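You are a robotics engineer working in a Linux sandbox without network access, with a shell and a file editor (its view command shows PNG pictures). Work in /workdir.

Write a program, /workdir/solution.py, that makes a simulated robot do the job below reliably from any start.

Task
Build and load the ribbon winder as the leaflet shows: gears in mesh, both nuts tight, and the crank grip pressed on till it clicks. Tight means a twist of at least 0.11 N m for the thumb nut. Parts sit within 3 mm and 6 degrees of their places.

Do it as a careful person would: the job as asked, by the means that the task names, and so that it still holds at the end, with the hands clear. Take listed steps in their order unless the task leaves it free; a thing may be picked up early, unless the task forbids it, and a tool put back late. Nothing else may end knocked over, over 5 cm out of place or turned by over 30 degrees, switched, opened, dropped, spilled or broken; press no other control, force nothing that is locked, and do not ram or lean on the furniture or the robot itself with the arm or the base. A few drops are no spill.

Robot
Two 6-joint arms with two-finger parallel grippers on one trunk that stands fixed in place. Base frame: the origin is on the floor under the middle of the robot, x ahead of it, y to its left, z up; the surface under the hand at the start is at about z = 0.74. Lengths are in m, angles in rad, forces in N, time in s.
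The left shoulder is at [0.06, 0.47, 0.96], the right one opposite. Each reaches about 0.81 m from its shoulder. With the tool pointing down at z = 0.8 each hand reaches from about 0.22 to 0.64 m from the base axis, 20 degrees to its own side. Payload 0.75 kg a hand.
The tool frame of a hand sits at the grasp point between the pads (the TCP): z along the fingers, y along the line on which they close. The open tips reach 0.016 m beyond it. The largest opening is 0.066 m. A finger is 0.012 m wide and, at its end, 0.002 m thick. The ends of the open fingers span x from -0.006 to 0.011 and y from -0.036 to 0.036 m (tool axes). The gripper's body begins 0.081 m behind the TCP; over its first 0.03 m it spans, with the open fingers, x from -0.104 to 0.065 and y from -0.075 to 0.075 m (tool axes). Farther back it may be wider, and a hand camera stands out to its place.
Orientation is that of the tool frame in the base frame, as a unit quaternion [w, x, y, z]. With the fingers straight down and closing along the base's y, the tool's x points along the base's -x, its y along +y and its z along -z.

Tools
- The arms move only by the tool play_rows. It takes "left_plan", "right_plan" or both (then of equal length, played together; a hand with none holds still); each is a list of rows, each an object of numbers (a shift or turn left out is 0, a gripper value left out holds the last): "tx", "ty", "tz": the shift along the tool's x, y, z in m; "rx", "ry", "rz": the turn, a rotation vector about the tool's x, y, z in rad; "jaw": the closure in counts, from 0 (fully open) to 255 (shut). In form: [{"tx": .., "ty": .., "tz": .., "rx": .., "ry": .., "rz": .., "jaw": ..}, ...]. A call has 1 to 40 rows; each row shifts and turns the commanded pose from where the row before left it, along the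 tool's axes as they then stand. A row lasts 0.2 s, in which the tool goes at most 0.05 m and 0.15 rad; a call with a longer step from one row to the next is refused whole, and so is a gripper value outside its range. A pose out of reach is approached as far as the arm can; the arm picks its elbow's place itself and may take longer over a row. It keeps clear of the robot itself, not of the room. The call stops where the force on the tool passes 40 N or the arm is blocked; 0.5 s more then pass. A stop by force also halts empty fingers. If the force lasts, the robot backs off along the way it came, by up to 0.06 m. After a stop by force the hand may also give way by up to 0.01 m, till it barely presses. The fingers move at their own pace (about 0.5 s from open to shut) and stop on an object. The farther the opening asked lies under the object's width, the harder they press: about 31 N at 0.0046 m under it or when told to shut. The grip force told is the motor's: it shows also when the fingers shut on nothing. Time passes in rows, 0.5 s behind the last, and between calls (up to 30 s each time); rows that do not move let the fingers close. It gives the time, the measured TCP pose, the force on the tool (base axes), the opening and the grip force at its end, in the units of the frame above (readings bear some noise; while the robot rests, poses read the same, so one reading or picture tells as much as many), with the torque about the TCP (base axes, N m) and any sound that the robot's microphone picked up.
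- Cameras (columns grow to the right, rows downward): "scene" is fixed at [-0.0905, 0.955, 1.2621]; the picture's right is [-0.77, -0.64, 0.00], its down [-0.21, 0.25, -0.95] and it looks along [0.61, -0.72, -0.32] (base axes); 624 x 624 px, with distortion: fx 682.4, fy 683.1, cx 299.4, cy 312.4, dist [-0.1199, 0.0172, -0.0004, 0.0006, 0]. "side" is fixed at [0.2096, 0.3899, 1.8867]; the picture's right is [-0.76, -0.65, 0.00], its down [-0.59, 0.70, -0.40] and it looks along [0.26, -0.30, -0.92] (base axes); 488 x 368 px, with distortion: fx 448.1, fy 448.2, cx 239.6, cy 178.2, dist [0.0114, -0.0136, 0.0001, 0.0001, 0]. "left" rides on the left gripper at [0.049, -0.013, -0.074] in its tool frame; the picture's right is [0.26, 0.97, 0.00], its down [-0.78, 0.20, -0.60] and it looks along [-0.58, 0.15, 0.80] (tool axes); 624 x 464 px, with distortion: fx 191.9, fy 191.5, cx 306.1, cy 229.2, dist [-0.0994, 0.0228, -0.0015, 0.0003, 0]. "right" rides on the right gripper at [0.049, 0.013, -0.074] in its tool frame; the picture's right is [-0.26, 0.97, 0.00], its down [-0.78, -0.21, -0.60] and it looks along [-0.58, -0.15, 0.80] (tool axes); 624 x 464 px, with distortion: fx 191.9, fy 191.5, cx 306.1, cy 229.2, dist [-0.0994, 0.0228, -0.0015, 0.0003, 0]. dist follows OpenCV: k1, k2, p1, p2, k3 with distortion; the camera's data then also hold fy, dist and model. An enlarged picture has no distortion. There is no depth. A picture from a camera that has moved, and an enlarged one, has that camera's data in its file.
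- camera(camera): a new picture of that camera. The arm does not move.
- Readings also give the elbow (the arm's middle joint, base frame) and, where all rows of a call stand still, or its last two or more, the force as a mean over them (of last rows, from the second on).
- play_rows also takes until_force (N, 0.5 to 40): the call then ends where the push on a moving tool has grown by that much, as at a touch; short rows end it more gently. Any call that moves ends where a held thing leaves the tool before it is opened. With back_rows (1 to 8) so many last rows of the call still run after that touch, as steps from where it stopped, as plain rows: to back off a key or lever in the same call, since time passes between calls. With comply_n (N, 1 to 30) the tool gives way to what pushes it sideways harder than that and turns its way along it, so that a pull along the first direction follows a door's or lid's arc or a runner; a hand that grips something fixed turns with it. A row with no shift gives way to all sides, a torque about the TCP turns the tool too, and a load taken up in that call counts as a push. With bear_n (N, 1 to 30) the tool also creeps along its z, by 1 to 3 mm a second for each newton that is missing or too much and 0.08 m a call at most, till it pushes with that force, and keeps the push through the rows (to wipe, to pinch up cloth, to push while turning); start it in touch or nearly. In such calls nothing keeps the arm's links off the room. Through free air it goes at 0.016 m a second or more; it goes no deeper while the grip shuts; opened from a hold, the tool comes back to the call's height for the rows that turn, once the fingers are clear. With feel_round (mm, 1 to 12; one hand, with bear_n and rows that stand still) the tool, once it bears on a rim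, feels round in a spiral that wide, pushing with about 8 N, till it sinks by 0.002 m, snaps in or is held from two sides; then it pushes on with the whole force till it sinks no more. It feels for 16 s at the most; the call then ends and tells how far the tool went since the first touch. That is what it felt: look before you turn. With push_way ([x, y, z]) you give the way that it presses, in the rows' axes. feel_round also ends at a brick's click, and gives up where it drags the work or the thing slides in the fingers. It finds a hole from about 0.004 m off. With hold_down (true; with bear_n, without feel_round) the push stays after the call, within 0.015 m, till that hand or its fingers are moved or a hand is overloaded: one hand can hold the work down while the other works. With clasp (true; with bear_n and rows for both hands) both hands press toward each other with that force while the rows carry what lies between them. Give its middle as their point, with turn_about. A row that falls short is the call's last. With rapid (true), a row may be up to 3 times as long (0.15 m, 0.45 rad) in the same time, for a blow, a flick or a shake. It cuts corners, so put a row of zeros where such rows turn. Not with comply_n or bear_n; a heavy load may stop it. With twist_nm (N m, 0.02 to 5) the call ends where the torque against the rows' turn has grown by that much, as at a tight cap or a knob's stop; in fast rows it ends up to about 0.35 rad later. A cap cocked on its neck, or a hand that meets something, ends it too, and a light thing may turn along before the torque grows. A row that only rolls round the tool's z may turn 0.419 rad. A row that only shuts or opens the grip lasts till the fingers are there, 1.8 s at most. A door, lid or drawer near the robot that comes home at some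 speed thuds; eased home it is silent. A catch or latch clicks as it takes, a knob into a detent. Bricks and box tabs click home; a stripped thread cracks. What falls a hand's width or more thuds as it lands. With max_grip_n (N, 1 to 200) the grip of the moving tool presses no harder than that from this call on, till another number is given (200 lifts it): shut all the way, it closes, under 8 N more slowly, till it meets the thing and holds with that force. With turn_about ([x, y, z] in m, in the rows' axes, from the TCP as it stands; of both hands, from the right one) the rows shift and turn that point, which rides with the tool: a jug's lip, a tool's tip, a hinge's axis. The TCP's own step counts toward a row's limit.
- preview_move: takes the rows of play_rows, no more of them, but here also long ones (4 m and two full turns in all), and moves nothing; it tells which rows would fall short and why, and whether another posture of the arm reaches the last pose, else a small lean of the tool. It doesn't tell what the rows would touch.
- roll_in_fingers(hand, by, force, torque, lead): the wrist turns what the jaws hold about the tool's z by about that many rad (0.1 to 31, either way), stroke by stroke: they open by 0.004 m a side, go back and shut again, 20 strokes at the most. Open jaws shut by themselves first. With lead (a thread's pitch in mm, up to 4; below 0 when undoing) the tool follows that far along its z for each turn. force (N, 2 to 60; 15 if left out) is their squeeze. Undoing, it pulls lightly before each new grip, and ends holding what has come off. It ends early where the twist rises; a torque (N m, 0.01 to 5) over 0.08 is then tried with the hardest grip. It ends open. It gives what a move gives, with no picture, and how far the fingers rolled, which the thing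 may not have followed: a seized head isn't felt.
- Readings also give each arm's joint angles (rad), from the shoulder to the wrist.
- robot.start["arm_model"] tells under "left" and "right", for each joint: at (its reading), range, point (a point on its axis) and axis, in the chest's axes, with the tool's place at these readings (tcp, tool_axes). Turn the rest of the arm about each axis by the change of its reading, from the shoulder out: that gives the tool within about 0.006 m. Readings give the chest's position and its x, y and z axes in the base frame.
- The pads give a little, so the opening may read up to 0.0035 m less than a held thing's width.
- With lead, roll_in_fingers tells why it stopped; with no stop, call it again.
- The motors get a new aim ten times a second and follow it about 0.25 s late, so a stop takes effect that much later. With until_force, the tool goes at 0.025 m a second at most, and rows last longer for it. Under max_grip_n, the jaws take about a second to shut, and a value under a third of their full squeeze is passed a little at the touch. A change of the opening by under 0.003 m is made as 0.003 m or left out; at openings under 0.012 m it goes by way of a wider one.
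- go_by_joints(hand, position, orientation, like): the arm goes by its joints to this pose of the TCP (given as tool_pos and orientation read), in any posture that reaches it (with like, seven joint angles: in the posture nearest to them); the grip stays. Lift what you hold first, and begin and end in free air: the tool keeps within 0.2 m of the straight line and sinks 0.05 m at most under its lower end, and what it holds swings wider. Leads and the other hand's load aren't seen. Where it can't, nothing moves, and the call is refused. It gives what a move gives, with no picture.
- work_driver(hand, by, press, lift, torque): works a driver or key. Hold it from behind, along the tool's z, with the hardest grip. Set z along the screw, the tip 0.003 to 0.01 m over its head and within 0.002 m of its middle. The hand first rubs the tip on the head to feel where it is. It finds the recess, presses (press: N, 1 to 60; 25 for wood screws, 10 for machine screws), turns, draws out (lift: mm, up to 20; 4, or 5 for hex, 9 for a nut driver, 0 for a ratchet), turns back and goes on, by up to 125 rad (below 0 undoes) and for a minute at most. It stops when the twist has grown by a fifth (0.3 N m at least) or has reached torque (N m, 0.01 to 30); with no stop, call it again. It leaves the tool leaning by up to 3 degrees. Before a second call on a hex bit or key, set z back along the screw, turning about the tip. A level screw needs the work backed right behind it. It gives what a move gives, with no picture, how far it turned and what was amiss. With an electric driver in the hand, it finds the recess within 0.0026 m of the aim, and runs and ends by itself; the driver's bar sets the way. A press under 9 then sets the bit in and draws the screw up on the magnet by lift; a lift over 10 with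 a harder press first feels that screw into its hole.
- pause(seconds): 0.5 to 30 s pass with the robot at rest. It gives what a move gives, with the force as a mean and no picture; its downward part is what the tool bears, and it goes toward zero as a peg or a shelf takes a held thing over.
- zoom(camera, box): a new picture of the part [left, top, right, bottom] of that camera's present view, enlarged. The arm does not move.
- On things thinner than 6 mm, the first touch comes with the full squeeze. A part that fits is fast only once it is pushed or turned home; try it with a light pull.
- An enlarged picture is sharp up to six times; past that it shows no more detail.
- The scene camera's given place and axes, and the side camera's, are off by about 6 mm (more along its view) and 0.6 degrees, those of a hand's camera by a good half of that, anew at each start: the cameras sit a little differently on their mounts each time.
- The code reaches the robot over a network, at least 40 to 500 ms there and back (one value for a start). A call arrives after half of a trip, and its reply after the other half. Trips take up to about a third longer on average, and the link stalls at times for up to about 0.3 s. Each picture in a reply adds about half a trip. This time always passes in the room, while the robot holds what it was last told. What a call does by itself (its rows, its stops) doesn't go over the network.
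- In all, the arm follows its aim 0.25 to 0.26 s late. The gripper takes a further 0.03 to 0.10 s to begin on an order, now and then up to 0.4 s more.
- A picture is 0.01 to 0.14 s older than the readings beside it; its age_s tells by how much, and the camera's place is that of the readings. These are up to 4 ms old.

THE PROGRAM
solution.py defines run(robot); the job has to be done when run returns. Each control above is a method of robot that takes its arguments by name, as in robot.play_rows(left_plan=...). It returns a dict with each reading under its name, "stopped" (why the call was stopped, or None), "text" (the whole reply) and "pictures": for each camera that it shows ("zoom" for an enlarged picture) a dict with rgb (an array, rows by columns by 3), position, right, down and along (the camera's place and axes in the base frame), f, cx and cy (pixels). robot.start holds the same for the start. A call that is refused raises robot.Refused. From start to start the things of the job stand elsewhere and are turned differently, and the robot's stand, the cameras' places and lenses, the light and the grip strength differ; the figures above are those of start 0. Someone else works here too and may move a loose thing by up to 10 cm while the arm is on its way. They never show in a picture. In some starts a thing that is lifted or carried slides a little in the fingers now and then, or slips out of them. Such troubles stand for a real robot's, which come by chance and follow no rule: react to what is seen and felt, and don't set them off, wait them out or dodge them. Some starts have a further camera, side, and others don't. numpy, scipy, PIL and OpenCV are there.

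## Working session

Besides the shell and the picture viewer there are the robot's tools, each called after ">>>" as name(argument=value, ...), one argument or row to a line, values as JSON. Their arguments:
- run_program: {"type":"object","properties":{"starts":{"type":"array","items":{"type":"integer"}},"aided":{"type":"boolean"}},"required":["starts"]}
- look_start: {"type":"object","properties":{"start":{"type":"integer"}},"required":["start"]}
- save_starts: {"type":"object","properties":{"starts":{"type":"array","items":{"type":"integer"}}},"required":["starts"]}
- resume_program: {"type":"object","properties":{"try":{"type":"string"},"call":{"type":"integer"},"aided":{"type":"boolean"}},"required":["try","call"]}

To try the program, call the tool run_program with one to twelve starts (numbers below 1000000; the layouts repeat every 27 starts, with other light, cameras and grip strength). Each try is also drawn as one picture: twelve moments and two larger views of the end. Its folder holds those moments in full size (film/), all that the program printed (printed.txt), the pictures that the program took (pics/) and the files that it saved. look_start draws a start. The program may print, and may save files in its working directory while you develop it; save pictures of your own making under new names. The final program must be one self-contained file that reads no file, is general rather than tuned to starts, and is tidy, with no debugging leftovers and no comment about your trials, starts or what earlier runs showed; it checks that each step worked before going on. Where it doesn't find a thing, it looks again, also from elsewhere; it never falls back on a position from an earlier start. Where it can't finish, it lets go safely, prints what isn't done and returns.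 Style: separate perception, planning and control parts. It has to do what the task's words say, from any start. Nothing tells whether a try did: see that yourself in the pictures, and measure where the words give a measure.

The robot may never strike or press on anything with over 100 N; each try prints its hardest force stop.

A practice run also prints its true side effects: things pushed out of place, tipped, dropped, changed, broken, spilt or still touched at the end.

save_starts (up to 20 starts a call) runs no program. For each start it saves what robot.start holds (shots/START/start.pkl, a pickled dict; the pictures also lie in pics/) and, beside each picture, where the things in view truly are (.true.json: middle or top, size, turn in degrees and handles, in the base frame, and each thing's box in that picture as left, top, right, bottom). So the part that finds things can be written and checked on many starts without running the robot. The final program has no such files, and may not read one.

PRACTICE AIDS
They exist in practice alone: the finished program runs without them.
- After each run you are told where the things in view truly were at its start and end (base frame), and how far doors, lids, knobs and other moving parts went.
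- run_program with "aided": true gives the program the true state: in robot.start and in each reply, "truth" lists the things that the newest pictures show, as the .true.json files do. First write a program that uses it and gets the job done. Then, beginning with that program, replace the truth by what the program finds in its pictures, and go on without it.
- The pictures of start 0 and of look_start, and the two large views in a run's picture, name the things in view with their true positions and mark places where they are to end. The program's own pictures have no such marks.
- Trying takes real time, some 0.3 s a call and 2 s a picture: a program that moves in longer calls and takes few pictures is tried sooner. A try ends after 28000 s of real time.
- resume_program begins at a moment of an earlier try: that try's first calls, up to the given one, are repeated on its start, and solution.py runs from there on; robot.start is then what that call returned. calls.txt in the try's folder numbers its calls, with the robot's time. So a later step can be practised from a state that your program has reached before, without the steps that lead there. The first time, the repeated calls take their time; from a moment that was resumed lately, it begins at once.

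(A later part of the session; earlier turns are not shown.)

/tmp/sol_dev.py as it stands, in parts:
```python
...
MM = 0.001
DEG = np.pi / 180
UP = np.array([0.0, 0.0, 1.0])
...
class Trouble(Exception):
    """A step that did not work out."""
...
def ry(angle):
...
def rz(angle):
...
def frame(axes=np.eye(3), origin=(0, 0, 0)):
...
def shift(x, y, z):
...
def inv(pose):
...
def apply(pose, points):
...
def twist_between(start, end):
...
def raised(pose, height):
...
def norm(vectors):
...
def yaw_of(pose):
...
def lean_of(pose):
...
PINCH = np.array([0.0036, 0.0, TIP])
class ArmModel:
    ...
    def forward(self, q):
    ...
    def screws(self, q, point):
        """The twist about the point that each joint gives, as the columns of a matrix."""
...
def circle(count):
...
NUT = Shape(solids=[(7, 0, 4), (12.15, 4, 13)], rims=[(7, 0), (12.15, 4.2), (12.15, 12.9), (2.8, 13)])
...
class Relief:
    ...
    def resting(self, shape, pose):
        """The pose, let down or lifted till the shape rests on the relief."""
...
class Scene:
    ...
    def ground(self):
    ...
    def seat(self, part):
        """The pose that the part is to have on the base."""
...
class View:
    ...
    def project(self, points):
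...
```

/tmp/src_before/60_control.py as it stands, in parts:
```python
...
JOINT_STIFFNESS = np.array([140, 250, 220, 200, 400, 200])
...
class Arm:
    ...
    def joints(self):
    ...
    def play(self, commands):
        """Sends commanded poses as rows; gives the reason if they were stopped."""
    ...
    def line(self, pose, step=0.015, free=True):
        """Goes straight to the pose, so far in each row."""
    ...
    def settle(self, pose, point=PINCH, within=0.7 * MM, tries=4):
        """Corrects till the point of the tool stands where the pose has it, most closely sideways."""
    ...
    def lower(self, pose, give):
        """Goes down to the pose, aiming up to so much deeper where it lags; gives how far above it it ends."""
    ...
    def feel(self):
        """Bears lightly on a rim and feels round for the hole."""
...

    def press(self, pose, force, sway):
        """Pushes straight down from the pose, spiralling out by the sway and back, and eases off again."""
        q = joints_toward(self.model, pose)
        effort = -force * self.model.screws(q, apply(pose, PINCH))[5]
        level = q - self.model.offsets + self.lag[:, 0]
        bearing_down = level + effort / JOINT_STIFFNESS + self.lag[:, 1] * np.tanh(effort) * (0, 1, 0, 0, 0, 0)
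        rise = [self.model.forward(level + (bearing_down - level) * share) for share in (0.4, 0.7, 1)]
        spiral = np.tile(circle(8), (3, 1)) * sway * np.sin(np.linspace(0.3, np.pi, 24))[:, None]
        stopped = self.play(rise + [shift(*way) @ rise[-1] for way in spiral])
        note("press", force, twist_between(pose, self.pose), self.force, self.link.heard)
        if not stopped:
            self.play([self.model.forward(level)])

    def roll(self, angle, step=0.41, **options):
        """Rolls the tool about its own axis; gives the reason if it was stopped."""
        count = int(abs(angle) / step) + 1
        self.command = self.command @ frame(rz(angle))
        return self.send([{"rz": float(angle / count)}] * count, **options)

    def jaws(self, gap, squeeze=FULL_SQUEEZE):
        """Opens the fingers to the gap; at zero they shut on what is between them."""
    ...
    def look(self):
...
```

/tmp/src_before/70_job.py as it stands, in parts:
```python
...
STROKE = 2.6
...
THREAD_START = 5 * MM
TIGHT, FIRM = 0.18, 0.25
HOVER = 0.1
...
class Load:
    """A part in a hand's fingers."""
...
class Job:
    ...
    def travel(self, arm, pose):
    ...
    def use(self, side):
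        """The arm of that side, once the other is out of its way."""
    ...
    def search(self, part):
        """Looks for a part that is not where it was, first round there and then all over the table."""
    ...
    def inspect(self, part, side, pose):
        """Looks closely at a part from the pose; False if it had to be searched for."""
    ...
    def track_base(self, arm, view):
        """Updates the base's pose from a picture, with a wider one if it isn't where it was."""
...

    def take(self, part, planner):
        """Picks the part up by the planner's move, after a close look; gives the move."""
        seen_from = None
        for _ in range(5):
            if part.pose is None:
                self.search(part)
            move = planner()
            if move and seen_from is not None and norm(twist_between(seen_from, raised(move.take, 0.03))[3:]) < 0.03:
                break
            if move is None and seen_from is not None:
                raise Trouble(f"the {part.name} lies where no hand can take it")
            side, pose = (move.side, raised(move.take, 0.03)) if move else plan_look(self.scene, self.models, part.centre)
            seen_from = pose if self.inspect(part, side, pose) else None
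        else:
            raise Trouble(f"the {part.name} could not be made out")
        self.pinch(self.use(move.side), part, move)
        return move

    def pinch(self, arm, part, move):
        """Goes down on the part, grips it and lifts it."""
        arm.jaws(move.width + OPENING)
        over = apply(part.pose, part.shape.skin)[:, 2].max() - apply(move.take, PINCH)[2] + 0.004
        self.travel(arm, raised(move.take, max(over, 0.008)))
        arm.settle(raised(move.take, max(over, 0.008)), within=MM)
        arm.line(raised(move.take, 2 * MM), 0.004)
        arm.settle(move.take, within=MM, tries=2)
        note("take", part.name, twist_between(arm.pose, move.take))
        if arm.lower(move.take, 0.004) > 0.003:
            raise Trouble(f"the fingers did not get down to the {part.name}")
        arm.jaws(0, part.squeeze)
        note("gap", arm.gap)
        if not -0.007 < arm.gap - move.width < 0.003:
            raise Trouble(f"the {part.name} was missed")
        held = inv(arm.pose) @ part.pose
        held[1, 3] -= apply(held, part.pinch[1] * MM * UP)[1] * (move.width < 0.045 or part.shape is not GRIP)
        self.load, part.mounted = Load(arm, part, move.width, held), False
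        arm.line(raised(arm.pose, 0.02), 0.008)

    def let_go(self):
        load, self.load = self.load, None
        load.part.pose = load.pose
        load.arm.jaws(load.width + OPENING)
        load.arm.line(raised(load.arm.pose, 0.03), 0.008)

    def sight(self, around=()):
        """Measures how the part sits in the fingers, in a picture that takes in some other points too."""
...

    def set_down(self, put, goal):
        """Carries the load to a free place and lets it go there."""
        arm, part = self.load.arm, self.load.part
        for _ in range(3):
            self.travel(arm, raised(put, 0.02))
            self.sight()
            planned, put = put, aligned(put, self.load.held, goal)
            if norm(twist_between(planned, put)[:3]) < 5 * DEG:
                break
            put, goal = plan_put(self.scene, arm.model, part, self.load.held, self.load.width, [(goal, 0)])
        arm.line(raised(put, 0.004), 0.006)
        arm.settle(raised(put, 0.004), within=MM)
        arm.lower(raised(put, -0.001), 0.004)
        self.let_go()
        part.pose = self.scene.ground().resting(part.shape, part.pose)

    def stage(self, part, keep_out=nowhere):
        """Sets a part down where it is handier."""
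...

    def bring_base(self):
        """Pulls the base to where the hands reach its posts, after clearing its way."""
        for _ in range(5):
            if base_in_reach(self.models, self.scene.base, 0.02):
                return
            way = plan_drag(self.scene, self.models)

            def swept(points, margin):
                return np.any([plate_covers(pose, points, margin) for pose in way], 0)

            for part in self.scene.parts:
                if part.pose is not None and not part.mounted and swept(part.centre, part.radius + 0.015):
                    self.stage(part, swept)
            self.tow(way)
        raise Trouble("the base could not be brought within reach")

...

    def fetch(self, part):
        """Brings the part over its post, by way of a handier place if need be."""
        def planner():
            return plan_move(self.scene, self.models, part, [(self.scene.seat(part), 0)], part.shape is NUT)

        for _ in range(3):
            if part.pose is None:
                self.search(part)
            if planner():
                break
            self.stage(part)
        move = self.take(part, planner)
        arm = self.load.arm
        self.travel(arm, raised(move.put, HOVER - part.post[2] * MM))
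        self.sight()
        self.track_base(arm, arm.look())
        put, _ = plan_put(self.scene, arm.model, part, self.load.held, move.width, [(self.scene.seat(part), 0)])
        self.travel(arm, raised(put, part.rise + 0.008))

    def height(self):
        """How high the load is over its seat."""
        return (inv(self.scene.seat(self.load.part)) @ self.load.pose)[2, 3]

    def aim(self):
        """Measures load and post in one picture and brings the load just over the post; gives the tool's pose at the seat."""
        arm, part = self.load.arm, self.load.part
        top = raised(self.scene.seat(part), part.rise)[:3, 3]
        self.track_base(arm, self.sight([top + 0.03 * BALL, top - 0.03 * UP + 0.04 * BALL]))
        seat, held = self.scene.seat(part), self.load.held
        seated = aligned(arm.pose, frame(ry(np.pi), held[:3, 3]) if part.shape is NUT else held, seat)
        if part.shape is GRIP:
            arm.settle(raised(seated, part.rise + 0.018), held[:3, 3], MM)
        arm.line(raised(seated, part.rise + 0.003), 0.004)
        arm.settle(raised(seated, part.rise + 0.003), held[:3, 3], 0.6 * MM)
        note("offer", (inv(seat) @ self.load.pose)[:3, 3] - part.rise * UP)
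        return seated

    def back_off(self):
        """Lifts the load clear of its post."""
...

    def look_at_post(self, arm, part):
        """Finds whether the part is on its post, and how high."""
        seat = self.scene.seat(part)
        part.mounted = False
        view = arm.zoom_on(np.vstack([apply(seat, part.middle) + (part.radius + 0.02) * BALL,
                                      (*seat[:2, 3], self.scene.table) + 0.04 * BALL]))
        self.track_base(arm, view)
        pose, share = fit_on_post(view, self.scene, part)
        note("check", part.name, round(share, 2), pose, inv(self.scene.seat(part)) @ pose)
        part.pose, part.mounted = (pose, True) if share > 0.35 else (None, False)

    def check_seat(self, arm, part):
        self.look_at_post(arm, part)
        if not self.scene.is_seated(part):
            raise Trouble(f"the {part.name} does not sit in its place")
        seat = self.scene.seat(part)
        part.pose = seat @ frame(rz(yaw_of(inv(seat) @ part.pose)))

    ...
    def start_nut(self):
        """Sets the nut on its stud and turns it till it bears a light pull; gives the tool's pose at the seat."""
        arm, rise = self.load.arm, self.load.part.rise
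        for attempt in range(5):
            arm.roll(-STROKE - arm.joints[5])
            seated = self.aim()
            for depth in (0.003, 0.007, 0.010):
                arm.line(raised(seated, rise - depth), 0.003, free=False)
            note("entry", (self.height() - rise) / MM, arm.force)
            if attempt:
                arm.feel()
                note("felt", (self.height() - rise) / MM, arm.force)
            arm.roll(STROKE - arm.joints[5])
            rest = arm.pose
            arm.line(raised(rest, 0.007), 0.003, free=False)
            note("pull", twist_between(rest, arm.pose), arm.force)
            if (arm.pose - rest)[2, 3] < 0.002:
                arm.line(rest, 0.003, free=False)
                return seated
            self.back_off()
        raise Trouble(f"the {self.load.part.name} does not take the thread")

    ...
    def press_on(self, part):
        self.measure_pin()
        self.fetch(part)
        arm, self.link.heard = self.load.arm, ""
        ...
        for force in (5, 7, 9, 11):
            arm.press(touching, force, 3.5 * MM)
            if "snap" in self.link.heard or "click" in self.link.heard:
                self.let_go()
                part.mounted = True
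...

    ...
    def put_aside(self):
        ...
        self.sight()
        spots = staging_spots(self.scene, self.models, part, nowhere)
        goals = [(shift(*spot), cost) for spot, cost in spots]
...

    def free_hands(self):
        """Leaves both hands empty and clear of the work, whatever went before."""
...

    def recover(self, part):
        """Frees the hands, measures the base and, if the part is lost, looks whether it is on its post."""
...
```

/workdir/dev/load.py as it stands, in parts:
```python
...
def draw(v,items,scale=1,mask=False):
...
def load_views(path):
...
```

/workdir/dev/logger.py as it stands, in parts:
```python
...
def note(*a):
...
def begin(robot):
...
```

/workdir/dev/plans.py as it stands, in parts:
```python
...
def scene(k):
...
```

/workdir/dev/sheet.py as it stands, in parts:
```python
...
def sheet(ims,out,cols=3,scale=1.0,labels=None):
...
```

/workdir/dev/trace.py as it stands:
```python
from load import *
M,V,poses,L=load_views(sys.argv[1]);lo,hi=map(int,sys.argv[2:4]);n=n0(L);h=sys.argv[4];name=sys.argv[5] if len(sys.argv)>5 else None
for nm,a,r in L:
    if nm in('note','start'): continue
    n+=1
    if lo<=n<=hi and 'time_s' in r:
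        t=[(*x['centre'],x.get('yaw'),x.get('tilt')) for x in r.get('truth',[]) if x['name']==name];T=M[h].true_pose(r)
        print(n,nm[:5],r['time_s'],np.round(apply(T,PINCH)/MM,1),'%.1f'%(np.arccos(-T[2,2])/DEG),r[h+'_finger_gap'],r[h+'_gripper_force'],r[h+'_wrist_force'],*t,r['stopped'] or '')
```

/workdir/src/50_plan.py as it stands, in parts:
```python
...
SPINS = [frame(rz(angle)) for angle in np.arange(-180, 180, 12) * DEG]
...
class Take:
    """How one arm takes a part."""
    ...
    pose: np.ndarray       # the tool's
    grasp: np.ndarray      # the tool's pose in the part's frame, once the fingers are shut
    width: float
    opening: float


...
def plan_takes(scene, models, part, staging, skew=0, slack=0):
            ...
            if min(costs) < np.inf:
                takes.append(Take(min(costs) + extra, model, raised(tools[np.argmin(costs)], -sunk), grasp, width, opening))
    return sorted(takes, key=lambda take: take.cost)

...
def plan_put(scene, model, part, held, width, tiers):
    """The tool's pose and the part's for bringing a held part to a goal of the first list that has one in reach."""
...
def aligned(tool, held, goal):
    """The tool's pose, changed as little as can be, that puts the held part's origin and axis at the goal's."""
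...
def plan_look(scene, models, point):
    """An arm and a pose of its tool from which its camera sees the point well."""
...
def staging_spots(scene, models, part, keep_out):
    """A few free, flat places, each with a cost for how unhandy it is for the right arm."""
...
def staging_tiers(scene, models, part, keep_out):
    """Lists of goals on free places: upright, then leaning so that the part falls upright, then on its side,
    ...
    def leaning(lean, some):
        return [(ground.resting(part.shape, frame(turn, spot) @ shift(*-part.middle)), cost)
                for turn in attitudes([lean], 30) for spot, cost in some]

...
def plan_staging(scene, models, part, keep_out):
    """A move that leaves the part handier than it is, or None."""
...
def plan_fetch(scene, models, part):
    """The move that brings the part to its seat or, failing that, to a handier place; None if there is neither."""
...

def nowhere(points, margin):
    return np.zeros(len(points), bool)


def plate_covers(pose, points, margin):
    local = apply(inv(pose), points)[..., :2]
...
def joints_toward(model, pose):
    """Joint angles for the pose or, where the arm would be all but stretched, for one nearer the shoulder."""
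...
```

```bash
cd /workdir; python dev/sum.py runs/034_start0 runs/035_* | cut -c1-700; for k in 034_start0 035_start2 035_start3 035_start4 035_start5 035_start6 035_start7; do echo $k; awk '/done top flange/{f=1} /done crank nut/{f=0} f && ($2=="offer"||$2=="entry"||$2=="pull"||$2=="felt")' runs/$k/notes.txt | head -9; done
```

```text
034_start0 | gear@103 60:e0.07 e E-7 z0.2 | gear@131 e E-8 z-0.4 | spindle@167 e E-8 z0.5 | core@197 e 179:h0.38 182:h0.38 E-4 z-0.3 | flange@227 e E-8 z-0.9 | nut@302 e E-6 W0.2831/1 z-2.2 | nut@436 e e E-2 E-4 F-6 W0.2897/7 z-1.1 | grip@474 e E-8 P5 P7 | roll@501 e E-2 F-33 z-1.1 
035_start2 | gear@90 e E-1 F-21 z-0.4 | gear@116 e E-7 z-0.4 | spindle@159 e E-6 z0.1 | core@190 e E-7 z-1.2 | flange@226 e E-4 218:c0.34 z1.6 [218 top flange does not sit in its place] z0.8 | nut@339 e E-3 E-3 F-7 E-3 F-6 W0.2407/11 z0.5 | nut@424 e E-6 W0.2498/11 z-1.2 || 432:e0.38 449:e0.38 466:e0.28 483:e0.29 500:e0.37 [514 crank grip could not be made out] 524:e0.39 541:e0.19 558:e0.18 575:e0.25 592:e0.24 [606 crank grip could not be made out] 616:e0.26 633:e0.39 650:e0.20 667:e0.35 684:e0.28 [698 crank grip could not be made out] 708:e0.38 725:e0.29 742:e0.28 759:e0.39 776:e0.37 [790 crank grip could not be made out] 800:e0.39 817:e0.18 834:e0.38 851:e0.29 868:e0.27 [882 crank grip cou
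035_start3 | gear@139 e 57:e0.27 e e E-10 z-0.3 | gear@175 e E-8 z-0.7 | spindle@210 e E-4 z0.3 | core@241 e E-7 z1.1 | flange@271 e E-9 z-0.1 | nut@351 e E-6 W0.2493/11 z-0.3 | nut@427 e E-7 W0.2595/3 z-1.4 | grip@485 435:e0.45 e E-7 P5 P7 | roll@519 e E-6 z-1.1 
035_start4 | gear@82 e E-8 z1.2 | gear@107 e E-7 z-0.2 | spindle@159 111:e0.07 e E-10 z0.1 | core@190 e E-6 z-0.1 | flange@219 e E-7 z-0.5 | nut@301 e E-6 W0.2027/11 z-2.1 | nut@404 e e E-5 W0.279/5 z-0.5 || 412:e0.35 429:e0.40 446:e0.36 463:e0.35 480:e0.39 [494 crank grip could not be made out] 504:e0.31 521:e0.36 538:e0.30 555:e0.28 572:e0.33 [586 crank grip could not be made out] 596:e0.35 613:e0.36 630:e0.35 647:e0.38 664:e0.30 [678 crank grip could not be made out] 688:e0.31 705:e0.31 722:e0.31 739:e0.34 756:e0.33 [770 crank grip could not be made out] 780:e0.32 797:e0.38 814:e0.33 831:e0.33 848:e0.29 [862 crank grip could not be made out]
035_start5 | gear@114 e 73:e0.10 e E-7 z-0.1 | gear@139 e E-2 F-17 z0.2 | spindle@188 e E-2 F-15 z0.4 | core@222 e E-7 z1.2 | flange@254 e E-6 z-0.2 | nut@328 e E-6 W0.2601/0 z-1.0 | nut@409 e E-7 W0.2612/6 z-1.7 | grip@474 e e E-3 F-12 P5 P7 | roll@555 e [490 left arm stop row 5 (left hand): held thing lef] 492:h0.01 500:c0.14 z8.3 e E-7 z-1.1 
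035_start6 | gear@89 e E-1 F-10 z0.2 | gear@114 e E-8 z-0.4 | spindle@154 e E-7 z0.9 | core@187 e E-8 z-0.4 | flange@221 e E-9 z-1.0 || e E-5 E-4 F-8 E-6 F-12 E-6 F-13 E-7 F-14 [307 spindle nut does not take thread] 316:c0.23 z-3.0 e [333 spindle nut lies where no hand can take it] e [340 spindle nut lies where no hand can take it] e [347 spindle nut lies where no hand can take it] e [354 spindle nut lies where no hand can take it]
035_start7 | gear@93 e E-7 z-0.1 | gear@126 e E-2 F-11 z-0.2 | spindle@165 e E-6 z-0.7 | core@193 e E-7 z-0.9 | flange@225 e E-4 z-0.1 | nut@310 e E-6 W0.2501/11 z-1.3 || 313:e0.29 330:e0.34 347:e0.30 364:e0.33 381:e0.47 [381 crank nut could not be made out] e [388 crank nut lies where no hand can take it] e [395 crank nut lies where no hand can take it] e [402 crank nut lies where no hand can take it] 409:e0.38 426:e0.37 443:e0.41 460:e0.41 [489 crank nut is nowhere to be seen]
034_start0
252 offer [0.1 -0.2 1.5]
255 entry -6.099 [-2.6 -2.1 5.0]
257 pull (-0.7 0.5 0.1|-1.5 -2.7 0.2) [0.9 0.1 -8.3]
366 offer [0.6 0.7 2.8]
369 entry -2.191 [1.1 2.3 4.4]
371 pull (-0.0 0.1 -0.1|0.1 0.5 7.1) [4.6 5.6 -1.6]
379 offer [-0.3 0.4 3.5]
382 entry -4.395 [3.7 2.8 4.3]
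383 felt -6.179 [1.9 1.9 -0.2]
035_start2
249 offer [-1.0 -0.3 2.9]
252 entry -3.342 [-3.1 -4.5 2.1]
254 pull (-0.3 -0.2 -0.0|-0.3 -1.1 4.5) [-2.7 -4.6 -3.0]
263 offer [0.4 -1.7 2.1]
266 entry -2.546 [-3.7 -4.8 0.6]
267 felt -7.129 [1.0 1.8 3.4]
269 pull (0.3 0.6 -0.0|-2.4 0.0 6.7) [3.0 6.3 0.1]
278 offer [0.1 0.4 3.4]
281 entry -2.815 [-6.7 -9.6 -0.2]
035_start3
291 offer [-0.2 0.2 1.8]
294 entry -6.33 [1.7 1.1 1.7]
296 pull (-0.7 0.7 -0.1|-2.6 -1.7 0.3) [-0.2 1.1 -8.7]
375 offer [-0.2 0.2 2.7]
378 entry -7.211 [1.9 1.8 8.7]
380 pull (-0.2 0.3 -0.2|-1.3 -0.8 -0.1) [4.9 3.6 -0.9]
035_start4
241 offer [0.5 0.2 3.7]
244 entry -5.8 [-7.9 -7.7 -2.4]
246 pull (-0.5 0.3 -0.2|-1.4 -2.0 1.2) [4.1 5.3 -4.5]
350 offer [-1.0 0.3 2.9]
353 entry -4.939 [-2.1 -4.4 3.9]
355 pull (-0.2 -0.0 -0.2|0.0 -0.5 0.1) [3.4 7.0 -7.7]
035_start5
279 offer [1.0 0.6 1.5]
282 entry -6.264 [-3.5 -1.9 -0.2]
284 pull (-0.5 0.2 -0.2|-1.4 -1.2 0.4) [-1.8 -1.1 -9.9]
354 offer [0.0 0.2 2.9]
357 entry -6.875 [-1.5 -1.0 3.6]
359 pull (-0.5 0.3 0.3|-1.9 -0.9 0.0) [5.6 6.3 -4.1]
035_start6
244 offer [-0.2 0.4 3.8]
247 entry -4.521 [-2.6 -5.2 1.9]
249 pull (-0.1 0.1 -0.0|0.1 0.2 6.0) [-2.8 -2.6 -1.9]
256 offer [0.0 -0.5 3.6]
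259 entry -4.436 [-0.7 -1.5 3.7]
260 felt -7.781 [-4.6 -6.0 5.0]
262 pull (-0.3 0.3 0.5|-0.5 -0.2 2.7) [-3.7 -4.9 -0.7]
271 offer [-0.7 -0.4 3.6]
274 entry -6.192 [1.8 3.3 2.6]
035_start7
250 offer [-0.0 0.5 4.9]
253 entry -5.966 [-2.8 -3.8 3.2]
255 pull (-0.8 0.3 -0.1|-1.6 -2.9 0.5) [-3.7 -4.6 -12.7]
```

```bash
cd /workdir; python - <<'E'
p='src/50_plan.py';s=open(p).read()
s=s.replace('''    grasp: np.ndarray      # the tool's pose in the part's frame, once the fingers are shut
    width: float
''','''    swung: np.ndarray      # the part's, once the fingers are shut
    grasp: np.ndarray      # the tool's in the part's frame, but for a turn about the part's axis
    width: float
''')
s=s.replace('''                takes.append(Take(min(costs) + extra, model, raised(tools[np.argmin(costs)], -sunk), grasp, width, opening))
''','''                tool, spin = raised(tools[np.argmin(costs)], -sunk), SPINS[np.argmin(costs)]
                takes.append(Take(min(costs) + extra, model, tool, tool @ inv(spin @ grasp), grasp, width, opening))
''')
s=s.replace('''        return [(ground.resting(part.shape, frame(turn, spot) @ shift(*-part.middle)), cost)
''','''        return [(raised(ground.resting(part.shape, frame(turn, spot) @ shift(*-part.middle)), MM * (lean > 0)), cost)
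''')
open(p,'w').write(s)

p='src/60_control.py';s=open(p).read()
a=s.index('    def press(');b=s.index('    def roll(')
s=s[:a]+'''    def bear(self, pose, force, sway=0.0):
        """Pushes straight down from the pose with about that force, spirals out by the sway and back, and stays."""
        q = joints_toward(self.model, pose)
        effort = -force * self.model.screws(q, apply(pose, PINCH))[5]
        level = q - self.model.offsets + self.lag[:, 0]
        bearing_down = level + effort / JOINT_STIFFNESS + self.lag[:, 1] * np.tanh(effort) * (0, 1, 0, 0, 0, 0)
        rise = [self.model.forward(level + (bearing_down - level) * share) for share in (0.4, 0.7, 1)]
        spiral = np.tile(circle(8), (3, 1)) * sway * np.sin(np.linspace(0.3, np.pi, 24))[:, None]
        stopped = self.play(rise + [shift(*way) @ rise[-1] for way in spiral if sway])
        note("press", force, twist_between(pose, self.pose), self.force, self.link.heard)
        if stopped:
            raise Trouble(f"the {self.side} arm stopped: {stopped}")

'''+s[b:]
open(p,'w').write(s)

p='src/70_job.py';s=open(p).read()
s=s.replace('''def nowhere(points, margin):
    return np.zeros(len(points), bool)


''','')
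a=s.index('    def take(');b=s.index('    def let_go(')
s=s[:a]+'''    def take(self, part, planner):
        """Picks the part up by the planner's move, after a close look; gives the move."""
        seen_from = None
        for _ in range(6):
            if part.pose is None:
                self.search(part)
            move = planner()
            if move is None and seen_from is not None:
                raise Trouble(f"the {part.name} lies where no hand can take it")
            if move is None:
                side, pose = plan_look(self.scene, self.models, part.centre)
            else:
                side, pose = move.take.model.side, raised(move.take.pose, 0.03)
            if seen_from is not None and seen_from[0] == side and norm((pose - seen_from[1])[:3, 3]) < 0.03:
                self.pinch(self.use(side), part, move.take)
                return move
            seen_from = (side, pose) if self.inspect(part, side, pose) else None
        raise Trouble(f"the {part.name} could not be made out")

    def pinch(self, arm, part, take):
        """Goes down on the part, grips it and lifts it."""
        arm.jaws(take.opening)
        top = apply(part.pose, part.shape.skin)[:, 2].max()
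        over = raised(take.pose, max(top - apply(take.pose, PINCH)[2] + 0.004, 0.008))
        self.travel(arm, over)
        arm.settle(over, within=MM)
        arm.line(raised(take.pose, 2 * MM), 0.004)
        arm.settle(take.pose, within=MM, tries=2)
        note("take", part.name, twist_between(arm.pose, take.pose), take.width, take.opening, take.pose)
        if arm.lower(take.pose, 0.004) > 0.0035:
            raise Trouble(f"the fingers did not get down to the {part.name}")
        arm.jaws(0, part.squeeze)
        note("gap", arm.gap)
        if not -0.007 < arm.gap - take.width < 0.004:
            raise Trouble(f"the {part.name} was missed")
        held = inv(arm.pose) @ take.swung
        held[1, 3] -= apply(held, apply(take.grasp, PINCH) * UP)[1]
        self.load, part.mounted = Load(arm, part, take.width, held), False
        arm.line(raised(arm.pose, 0.02), 0.008)

'''+s[b:]
a=s.index('    def set_down(');b=s.index('    def bring_base(')
s=s[:a]+'''    def set_down(self, put, goal, keep_out=nowhere):
        """Carries the load to a free place and lets it go there."""
        load = self.load
        arm, part = load.arm, load.part
        for _ in range(3):
            self.travel(arm, raised(put, 0.02))
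            self.sight()
            planned, put = put, aligned(put, load.held, goal)
            if norm(twist_between(planned, put)[:3]) < 5 * DEG:
                break
            tiers = staging_tiers(self.scene, self.models, part, keep_out)
            put, goal = plan_put(self.scene, arm.model, part, load.held, load.width, tiers)
        arm.line(raised(put, 0.004), 0.006)
        arm.settle(raised(put, 0.004), within=MM)
        arm.lower(raised(put, -0.001), 0.004)
        self.let_go()
        if lean_of(part.pose) < (part.rights_from + 5) * DEG:
            part.pose = frame(rz(yaw_of(part.pose)), part.pose[:3, 3])
        part.pose = self.scene.ground().resting(part.shape, part.pose)

    def clear_away(self, part, keep_out):
        move = self.take(part, lambda: plan_staging(self.scene, self.models, part, keep_out))
        self.set_down(move.put, move.goal, keep_out)

'''+s[b:]
s=s.replace("self.stage(part, swept)","self.clear_away(part, swept)")
a=s.index('    def fetch(');b=s.index('    def height(')
s=s[:a]+'''    def fetch(self, part):
        """Brings the part over its post, by way of handier places if need be."""
        for _ in range(6):
            move = self.take(part, lambda: plan_fetch(self.scene, self.models, part))
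            if not move.staging:
                break
            self.set_down(move.put, move.goal)
        else:
            raise Trouble(f"the {part.name} cannot be brought to its post")
        load = self.load
        self.travel(load.arm, raised(move.put, HOVER - part.post[2] * MM))
        self.sight()
        self.track_base(load.arm, load.arm.look())
        put, _ = plan_put(self.scene, load.arm.model, part, load.held, load.width, [[(self.scene.seat(part), 0)]])
        self.travel(load.arm, raised(put, part.rise + 0.008))

'''+s[b:]
s=s.replace('''        seated = aligned(arm.pose, frame(ry(np.pi), held[:3, 3]) if part.shape is NUT else held, seat)
''','''        if part.shape is NUT:
            if lean_of(held) < 172 * DEG or norm(held[:2, 3]) > 0.004:
                raise Trouble(f"the {part.name} sits askew in the fingers")
            held = frame(ry(np.pi), held[:3, 3])
        seated = aligned(arm.pose, held, seat)
''')
s=s.replace('''            for depth in (0.003, 0.007, 0.010):
                arm.line(raised(seated, rise - depth), 0.003, free=False)
            note("entry", (self.height() - rise) / MM, arm.force)
            if attempt:
                arm.feel()
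                note("felt", (self.height() - rise) / MM, arm.force)
''','''            arm.line(raised(seated, rise - 0.002), 0.003, free=False)
            arm.bear(raised(seated, THREAD_START - MM), 3, (2.5 + attempt / 2) * MM)
            note("entry", (self.height() - rise) / MM, arm.force)
''')
s=s.replace('''            arm.press(touching, force, 3.5 * MM)
''','''            arm.bear(touching, force, 3.5 * MM)
            arm.bear(touching, 0)
''')
a=s.index('        spots = staging_spots(self.scene, self.models, part, nowhere)');b=s.index('    def free_hands(')
s=s[:a]+'''        tiers = staging_tiers(self.scene, self.models, part, nowhere)
        self.set_down(*plan_put(self.scene, arm.model, part, self.load.held, self.load.width, tiers))

'''+s[b:]
s=s.replace('''    def look_at_post(self, arm, part):
        """Finds whether the part is on its post, and how high."""''','''    def look_at_post(self, arm, part, enough):
        """Finds whether enough of the part's edges show on its post, and how high it is."""''')
s=s.replace("(pose, True) if share > 0.35 else (None, False)","(pose, True) if share > enough else (None, False)")
s=s.replace('''        self.look_at_post(arm, part)
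        if not self.scene.is_seated''','''        self.look_at_post(arm, part, 0.27)
        if not self.scene.is_seated''')
s=s.replace("            self.look_at_post(arm, part)\n","            self.look_at_post(arm, part, 0.38)\n")
s=s.replace("TIGHT, FIRM = 0.18, 0.25","TIGHT, FIRM = 0.17, 0.25")
open(p,'w').write(s)
E
grep -n "wrench" -B3 runs/035_start4/notes.txt runs/035_start2/notes.txt| cut -c1-150 | head -20
cat > dev/e24.py <<'E'
@guarded
def run(robot):
    job=begin(robot);job.bring_base();part=job.scene.parts[6]
    for attempt in range(3):
        try: job.fetch(part);break
        except Trouble as t: print(t);job.recover(part)
    arm,rise=job.load.arm,part.rise;rng=np.random.default_rng(1)
    for k,(off,force,sway) in enumerate([(0,3,2.5),(1,3,2.5),(1.5,3,2.5),(2,3,2.5),(2,3,4),(1.5,2,2.5),(1.5,3,0),(2,4,3.5),(2.5,3,4),(1.5,3,3.5)]):
        arm.roll(-STROKE-arm.joints[5]);a=rng.uniform(0,6.28)
        seated=shift(off*MM*np.cos(a),off*MM*np.sin(a),0)@job.aim();t0=lean_of(job.load.held)/DEG
        arm.settle(raised(seated,rise+.003),job.load.held[:3,3],.6*MM)
        arm.line(raised(seated,rise-.002),.003,free=False);h0=(job.height()-rise)/MM
        arm.bear(raised(seated,THREAD_START-MM),force,sway*MM);h1=(job.height()-rise)/MM;xy=(inv(job.scene.seat(part))@job.load.pose)[:2,3]/MM
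        arm.roll(STROKE-arm.joints[5]);h2=(job.height()-rise)/MM;rest=arm.pose
        arm.line(raised(rest,.007),.003,free=False);up=(arm.pose-rest)[2,3]/MM
        print(k,off,force,sway,'lean %.0f h %.1f %.1f %.1f xy %.1f %.1f up %.1f'%(t0,h0,h1,h2,*xy,up),'OK' if up<2 else 'MISS')
        if up<2:
            arm.line(raised(rest,.003),.003,free=False);arm.roll(-STROKE-.3-arm.joints[5]);arm.line(raised(rest,.009),.003,free=False)
            for i in range(3):
                if (arm.pose-rest)[2,3]>.004: break
                arm.line(rest,.003,free=False);arm.jaws(.035);arm.roll(0-arm.joints[5]);arm.jaws(0);arm.line(raised(rest,.003),.003,free=False);arm.roll(-STROKE-arm.joints[5]);arm.line(raised(rest,.009),.003,free=False)
        job.back_off()
E
sh dev/build.sh e24
```

```text
runs/035_start4/notes.txt-107-272 stroke 2.591 0.0003188 [-1.3 -0.5 -2.2] [1.7 -0.8 3.1]
runs/035_start4/notes.txt-108-277 stroke 2.595 0.0501 [-1.0 -1.0 -1.7] [1.8 -0.4 3.4]
runs/035_start4/notes.txt-109-282 stroke -0.2482 -0.1498 [-1.8 -2.2 -0.1] [1.5 -0.3 5.0]
runs/035_start4/notes.txt:110:298 wrench 0.2027 11
--
runs/035_start4/notes.txt-133-381 stroke 2.592 -1.334e-05 [-1.3 -0.2 0.1] [2.9 -0.7 5.4]
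runs/035_start4/notes.txt-134-386 stroke 2.592 0.03985 [0.0 3.0 -0.6] [2.7 -1.0 4.2]
runs/035_start4/notes.txt-135-391 stroke -0.7333 0.01946 [-0.6 -6.2 5.0] [0.9 4.3 3.0]
runs/035_start4/notes.txt:136:401 wrench 0.279 5
--
runs/035_start2/notes.txt-127-310 stroke 2.582 0.0403 [-3.5 -3.8 0.3] [-1.0 0.3 4.9]
runs/035_start2/notes.txt-128-315 stroke 2.593 0.04015 [-2.3 -2.9 -0.8] [-1.0 0.5 5.2]
runs/035_start2/notes.txt-129-320 stroke -1.012 -0.08012 [0.4 2.6 -0.1] [-0.9 0.1 4.2]
runs/035_start2/notes.txt:130:336 wrench 0.2407 11
--
runs/035_start2/notes.txt-149-395 stroke 2.594 -0.008857 [4.8 6.0 -0.4] [1.0 -1.6 4.4]
runs/035_start2/notes.txt-150-400 stroke 2.586 0.01056 [2.0 2.2 -0.4] [0.5 -1.4 5.6]
runs/035_start2/notes.txt-151-405 stroke -0.7092 -0.07007 [4.4 6.9 2.6] [1.1 0.1 4.9]
runs/035_start2/notes.txt:152:421 wrench 0.2498 11
```

>>> run_program(
  starts=[6,2],
  aided=true,
)

```text
start 6: the program ran to its end; ended at 455 s after 187 calls; force stops 0; side effects: none; picture: runs/036_start6/film.png
truly, at the start (base frame, m): winder base middle [0.546, 0.012, 0.783], turned 118.0 degrees; large gear middle [0.613, -0.189, 0.766], turned 132.0 degrees; small gear middle [0.617, -0.29, 0.763], turned -167.0 degrees; geared spindle middle [0.597, 0.23, 0.785], turned 20.0 degrees; empty core middle [0.495, 0.265, 0.766], turned -17.0 degrees; top flange middle [0.62, 0.345, 0.76], turned -90.0 degrees; supply roll middle [0.495, 0.345, 0.766], turned -90.0 degrees; thumb nut middle [0.716, -0.331, 0.747], turned 29.0 degrees; thumb nut middle [0.536, -0.283, 0.76], turned 63.0 degrees; crank grip middle [0.419, -0.297, 0.758], turned 162.0 degrees; spool board middle [0.555, 0.29, 0.747], turned -90.0 degrees; gear board middle [0.555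, -0.25, 0.747], turned -90.0 degrees
truly, at the end (base frame, m): winder base middle [0.318, -0.038, 0.783], turned 120.0 degrees; large gear middle [0.613, -0.189, 0.766], turned 132.0 degrees; small gear middle [0.617, -0.29, 0.763], turned -167.0 degrees; geared spindle middle [0.597, 0.23, 0.785], turned 20.0 degrees; empty core middle [0.495, 0.265, 0.766], turned -17.0 degrees; top flange middle [0.62, 0.345, 0.76], turned -90.0 degrees; supply roll middle [0.495, 0.345, 0.766], turned -90.0 degrees; thumb nut middle [0.716, -0.331, 0.747], turned 29.0 degrees; thumb nut middle [0.536, -0.283, 0.76], turned 63.0 degrees; crank grip middle [0.419, -0.297, 0.758], turned 162.0 degrees; hair clip box middle [0.31, -0.655, 0.756], turned -90.0 degrees; shipping label middle [0.415, -0.7, 0.815], turned -90.0 degrees; satin petal box middle [0.21, -0.655, 0.755], turned -91.0 degrees; label feeder middle [0.441, -0.7, 0.777], turned -90.0 degrees; spool board middle [0.555, 0.29, 0.747], turned -90.0 degrees; gear board middle [0.555, -0.25, 0.747], turned -90.0 degrees
the crank nut is nowhere to be seen
the crank nut is nowhere to be seen
the crank nut is nowhere to be seen
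Traceback (most recent call last):
  File "solution.py", line 2297, in run
    try: f(Logger(robot))
         ~^^^^^^^^^^^^^^^
  File "solution.py", line 2309, in run
    arm,rise=job.load.arm,part.rise;rng=np.random.default_rng(1)
             ^^^^^^^^^^^^
AttributeError: 'NoneType' object has no attribute 'arm'

start 2: the program ran to its end; ended at 400 s after 125 calls; force stops 0; side effects: none; picture: runs/036_start2/film.png
truly, at the start (base frame, m): winder base middle [0.622, 0.029, 0.783], turned -21.0 degrees; large gear middle [0.665, -0.245, 0.766], turned 9.0 degrees; small gear middle [0.551, -0.308, 0.763], turned 156.0 degrees; geared spindle middle [0.67, 0.24, 0.785], turned -90.0 degrees; empty core middle [0.58, 0.264, 0.766], turned -107.0 degrees; top flange middle [0.626, 0.34, 0.76], turned -21.0 degrees; supply roll middle [0.545, 0.345, 0.766], turned -90.0 degrees; thumb nut middle [0.537, -0.41, 0.747], turned 39.0 degrees; thumb nut middle [0.572, -0.249, 0.76], turned -61.0 degrees; crank grip middle [0.689, -0.101, 0.754], turned 97.0 degrees; spool board middle [0.605, 0.29, 0.747], turned -90.0 degrees; gear board middle [0.604, -0.242, 0.747], turned -85.0 degrees
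truly, at the end (base frame, m): winder base middle [0.364, -0.037, 0.783], turned -11.0 degrees; large gear middle [0.665, -0.245, 0.766], turned 9.0 degrees; small gear middle [0.551, -0.308, 0.763], turned 156.0 degrees; geared spindle middle [0.67, 0.24, 0.785], turned -90.0 degrees; empty core middle [0.58, 0.264, 0.766], turned -107.0 degrees; top flange middle [0.626, 0.34, 0.76], turned -21.0 degrees; supply roll middle [0.545, 0.345, 0.766], turned -90.0 degrees; thumb nut middle [0.417, -0.043, 0.757], turned -104.0 degrees; thumb nut middle [0.572, -0.249, 0.76], turned -61.0 degrees; crank grip middle [0.689, -0.101, 0.754], turned 97.0 degrees; gear board middle [0.604, -0.242, 0.747], turned -85.0 degrees; spool board middle [0.605, 0.29, 0.747], turned -90.0 degrees
0 0 3 2.5 lean 178 h -1.9 -5.7 -6.4 xy -0.5 -0.4 up 0.4 OK
Traceback (most recent call last):
  File "solution.py", line 2297, in run
    try: f(Logger(robot))
         ~^^^^^^^^^^^^^^^
  File "solution.py", line 2324, in run
    job.back_off()
    ~~~~~~~~~~~~^^
  File "solution.py", line 2032, in back_off
    arm.line(raised(arm.pose, self.load.part.rise + 0.008 - self.height()), 0.004)
    ~~~~~~~~^^^^^^^^^^^^^^^^^^^^^^^^^^^^^^^^^^^^^^^^^^^^^^^^^^^^^^^^^^^^^^^^^^^^^^
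  File "solution.py", line 1644, in line
    self.follow(straight_path(self.model, self.pose, pose, step), free)
    ~~~~~~~~~~~^^^^^^^^^^^^^^^^^^^^^^^^^^^^^^^^^^^^^^^^^^^^^^^^^^^^^^^^
  File "solution.py", line 1626, in follow
    raise Trouble(f"the {self.side} arm stopped: {stopped}")
<run_path>.Trouble: the right arm stopped: the pose was out of reach
```

```bash
cd /workdir; tail -8 runs/036_start2/notes.txt; python dev/trace.py runs/036_start2 105 125 right 'thumb nut' | cut -c1-170; cat > dev/t.py <<'E'
from load import *
M,V,poses,L=load_views('runs/036_start6')
vs=[v for v in V if v.kind=='camera' and v.model.side=='right'][:6]
sheet([draw(v,[(v.project(np.array([[.716,-.331,.77],[.69,-.1,.74],[.69,-.5,.74]])),(255,0,255))]) for v in vs[:4]],'/tmp/a.png',2,1,['']*4)
E
python dev/t.py
```

```text
68 take crank nut (-0.1 0.1 0.1|0.1 0.4 -2.8) 0.0245 0.0405 <532.3 -416.9 756.9 y-168 l179.9>
71 gap 0.0237
74 held crank nut 0.68 <438.1 -56.9 842.8 y37 l1.7>
75 base 0.86 <363.8 -41.8 739.3 y-10 l0.3> (-0.2 0.2 0.1|0.4 -0.5 0.3)
78 held crank nut 0.63 <435.7 -54.5 793.8 y-176 l1.7>
78 base 0.78 <364.3 -41.6 738.1 y-10 l0.3> (0.0 0.1 0.7|0.5 0.2 -1.2)
79 offer [-0.0 0.3 3.5]
81 press 3 (-0.1 -0.3 0.3|-0.7 -0.2 -0.7) [3.6 3.8 10.1] 
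105 play_ 280.8 [391.4 -26.  757.4] 11.9 0.0 24.4 [3.6, 4.8, -0.8] (0.417, -0.043, 0.757, -104.0, 0) (0.572, -0.249, 0.76, -61.0, 0) 
106 play_ 289.3 [399.5 -28.8 774.8] 9.9 0.0 25.2 [6.0, 9.2, -2.2] (0.417, -0.043, 0.757, -104.0, 0) (0.572, -0.249, 0.76, -61.0, 0) 
107 play_ 298.0 [406.1 -33.  779.6] 8.4 0.0 25.0 [8.2, 11.5, -2.0] (0.417, -0.043, 0.757, -104.0, 0) (0.572, -0.249, 0.76, -61.0, 0) 
108 play_ 304.9 [416.  -40.  783.3] 5.8 0.0 24.8 [2.5, 4.5, -0.6] (0.417, -0.043, 0.757, -104.0, 0) (0.572, -0.249, 0.76, -61.0, 0) 
109 play_ 308.4 [415.8 -40.7 783.9] 6.1 0.0 24.9 [1.7, 1.2, -0.2] (0.417, -0.043, 0.757, -104.0, 0) (0.572, -0.249, 0.76, -61.0, 0) 
110 play_ 316.9 [408.1 -31.9 780.8] 8.4 0.0 24.6 [4.4, 6.7, 0.1] (0.417, -0.043, 0.757, -104.0, 0) (0.572, -0.249, 0.76, -61.0, 0) 
111 play_ 324.1 [408.3 -36.2 778.6] 8.3 0.0 24.7 [4.1, 5.1, -2.0] (0.417, -0.043, 0.757, -104.0, 0) (0.572, -0.249, 0.76, -61.0, 0) 
112 play_ 332.5 [407.7 -38.  767.1] 8.1 0.0 25.5 [1.4, 1.1, -3.9] (0.417, -0.043, 0.757, -104.0, 0) (0.572, -0.249, 0.76, -61.0, 0) 
113 play_ 333.4 [409.1 -37.5 769.2] 8.4 0.035 0.0 [5.6, 8.0, -2.4] (0.417, -0.043, 0.757, -104.0, 0) (0.572, -0.249, 0.76, -61.0, 0) 
114 play_ 335.6 [405.5 -42.9 774.5] 8.6 0.035 0.2 [2.9, 4.0, -1.2] (0.417, -0.043, 0.757, -104.0, 0) (0.572, -0.249, 0.76, -61.0, 0) 
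115 play_ 336.5 [404.7 -42.  774.7] 8.3 0.0 25.1 [2.7, 4.1, -1.4] (0.417, -0.043, 0.757, -104.0, 0) (0.572, -0.249, 0.76, -61.0, 0) 
116 play_ 345.2 [389.5 -18.8 767.8] 14.2 0.0 25.0 [-3.0, -2.7, -1.2] (0.417, -0.043, 0.757, -104.0, 0) (0.572, -0.249, 0.76, -61.0, 0) 
117 play_ 353.8 [391.6 -25.1 758.4] 12.2 0.0 25.1 [1.5, 2.8, -2.0] (0.417, -0.043, 0.757, -104.0, 0) (0.572, -0.249, 0.76, -61.0, 0) 
118 play_ 362.3 [399.1 -26.2 774. ] 10.1 0.0 25.0 [8.9, 11.3, -2.6] (0.417, -0.043, 0.757, -104.0, 0) (0.572, -0.249, 0.76, -61.0, 0) 
119 play_ 370.9 [405.1 -31.1 779.2] 8.2 0.0 25.1 [8.0, 12.3, -2.0] (0.417, -0.043, 0.757, -104.0, 0) (0.572, -0.249, 0.76, -61.0, 0) 
120 play_ 377.8 [417.7 -37.1 785.9] 6.3 0.0 24.9 [-5.3, -7.1, 0.4] (0.417, -0.043, 0.757, -104.0, 0) (0.572, -0.249, 0.76, -61.0, 0) 
121 play_ 381.2 [419.4 -38.  787.8] 6.2 0.0 25.0 [-5.7, -7.7, -0.3] (0.417, -0.043, 0.757, -104.0, 0) (0.572, -0.249, 0.76, -61.0, 0) 
122 play_ 389.8 [411.3 -31.6 778.1] 8.7 0.0 25.2 [4.3, 6.5, -0.4] (0.417, -0.043, 0.757, -104.0, 0) (0.572, -0.249, 0.76, -61.0, 0) 
123 play_ 396.8 [410.1 -36.8 776. ] 9.0 0.0 24.9 [5.9, 7.1, -3.4] (0.417, -0.043, 0.757, -104.0, 0) (0.572, -0.249, 0.76, -61.0, 0) 
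124 play_ 399.2 [396.  -7. 788.] 17.0 0.0 25.2 [1.2, 3.3, 3.3] (0.417, -0.043, 0.757, -104.0, 0) (0.572, -0.249, 0.76, -61.0, 0) 
125 play_ 400.4 [397.5  12.1 812.4] 20.3 0.0 25.3 [-11.1, -20.9, 4.0] (0.417, -0.043, 0.757, -104.0, 0) (0.572, -0.249, 0.76, -61.0, 0) 
```

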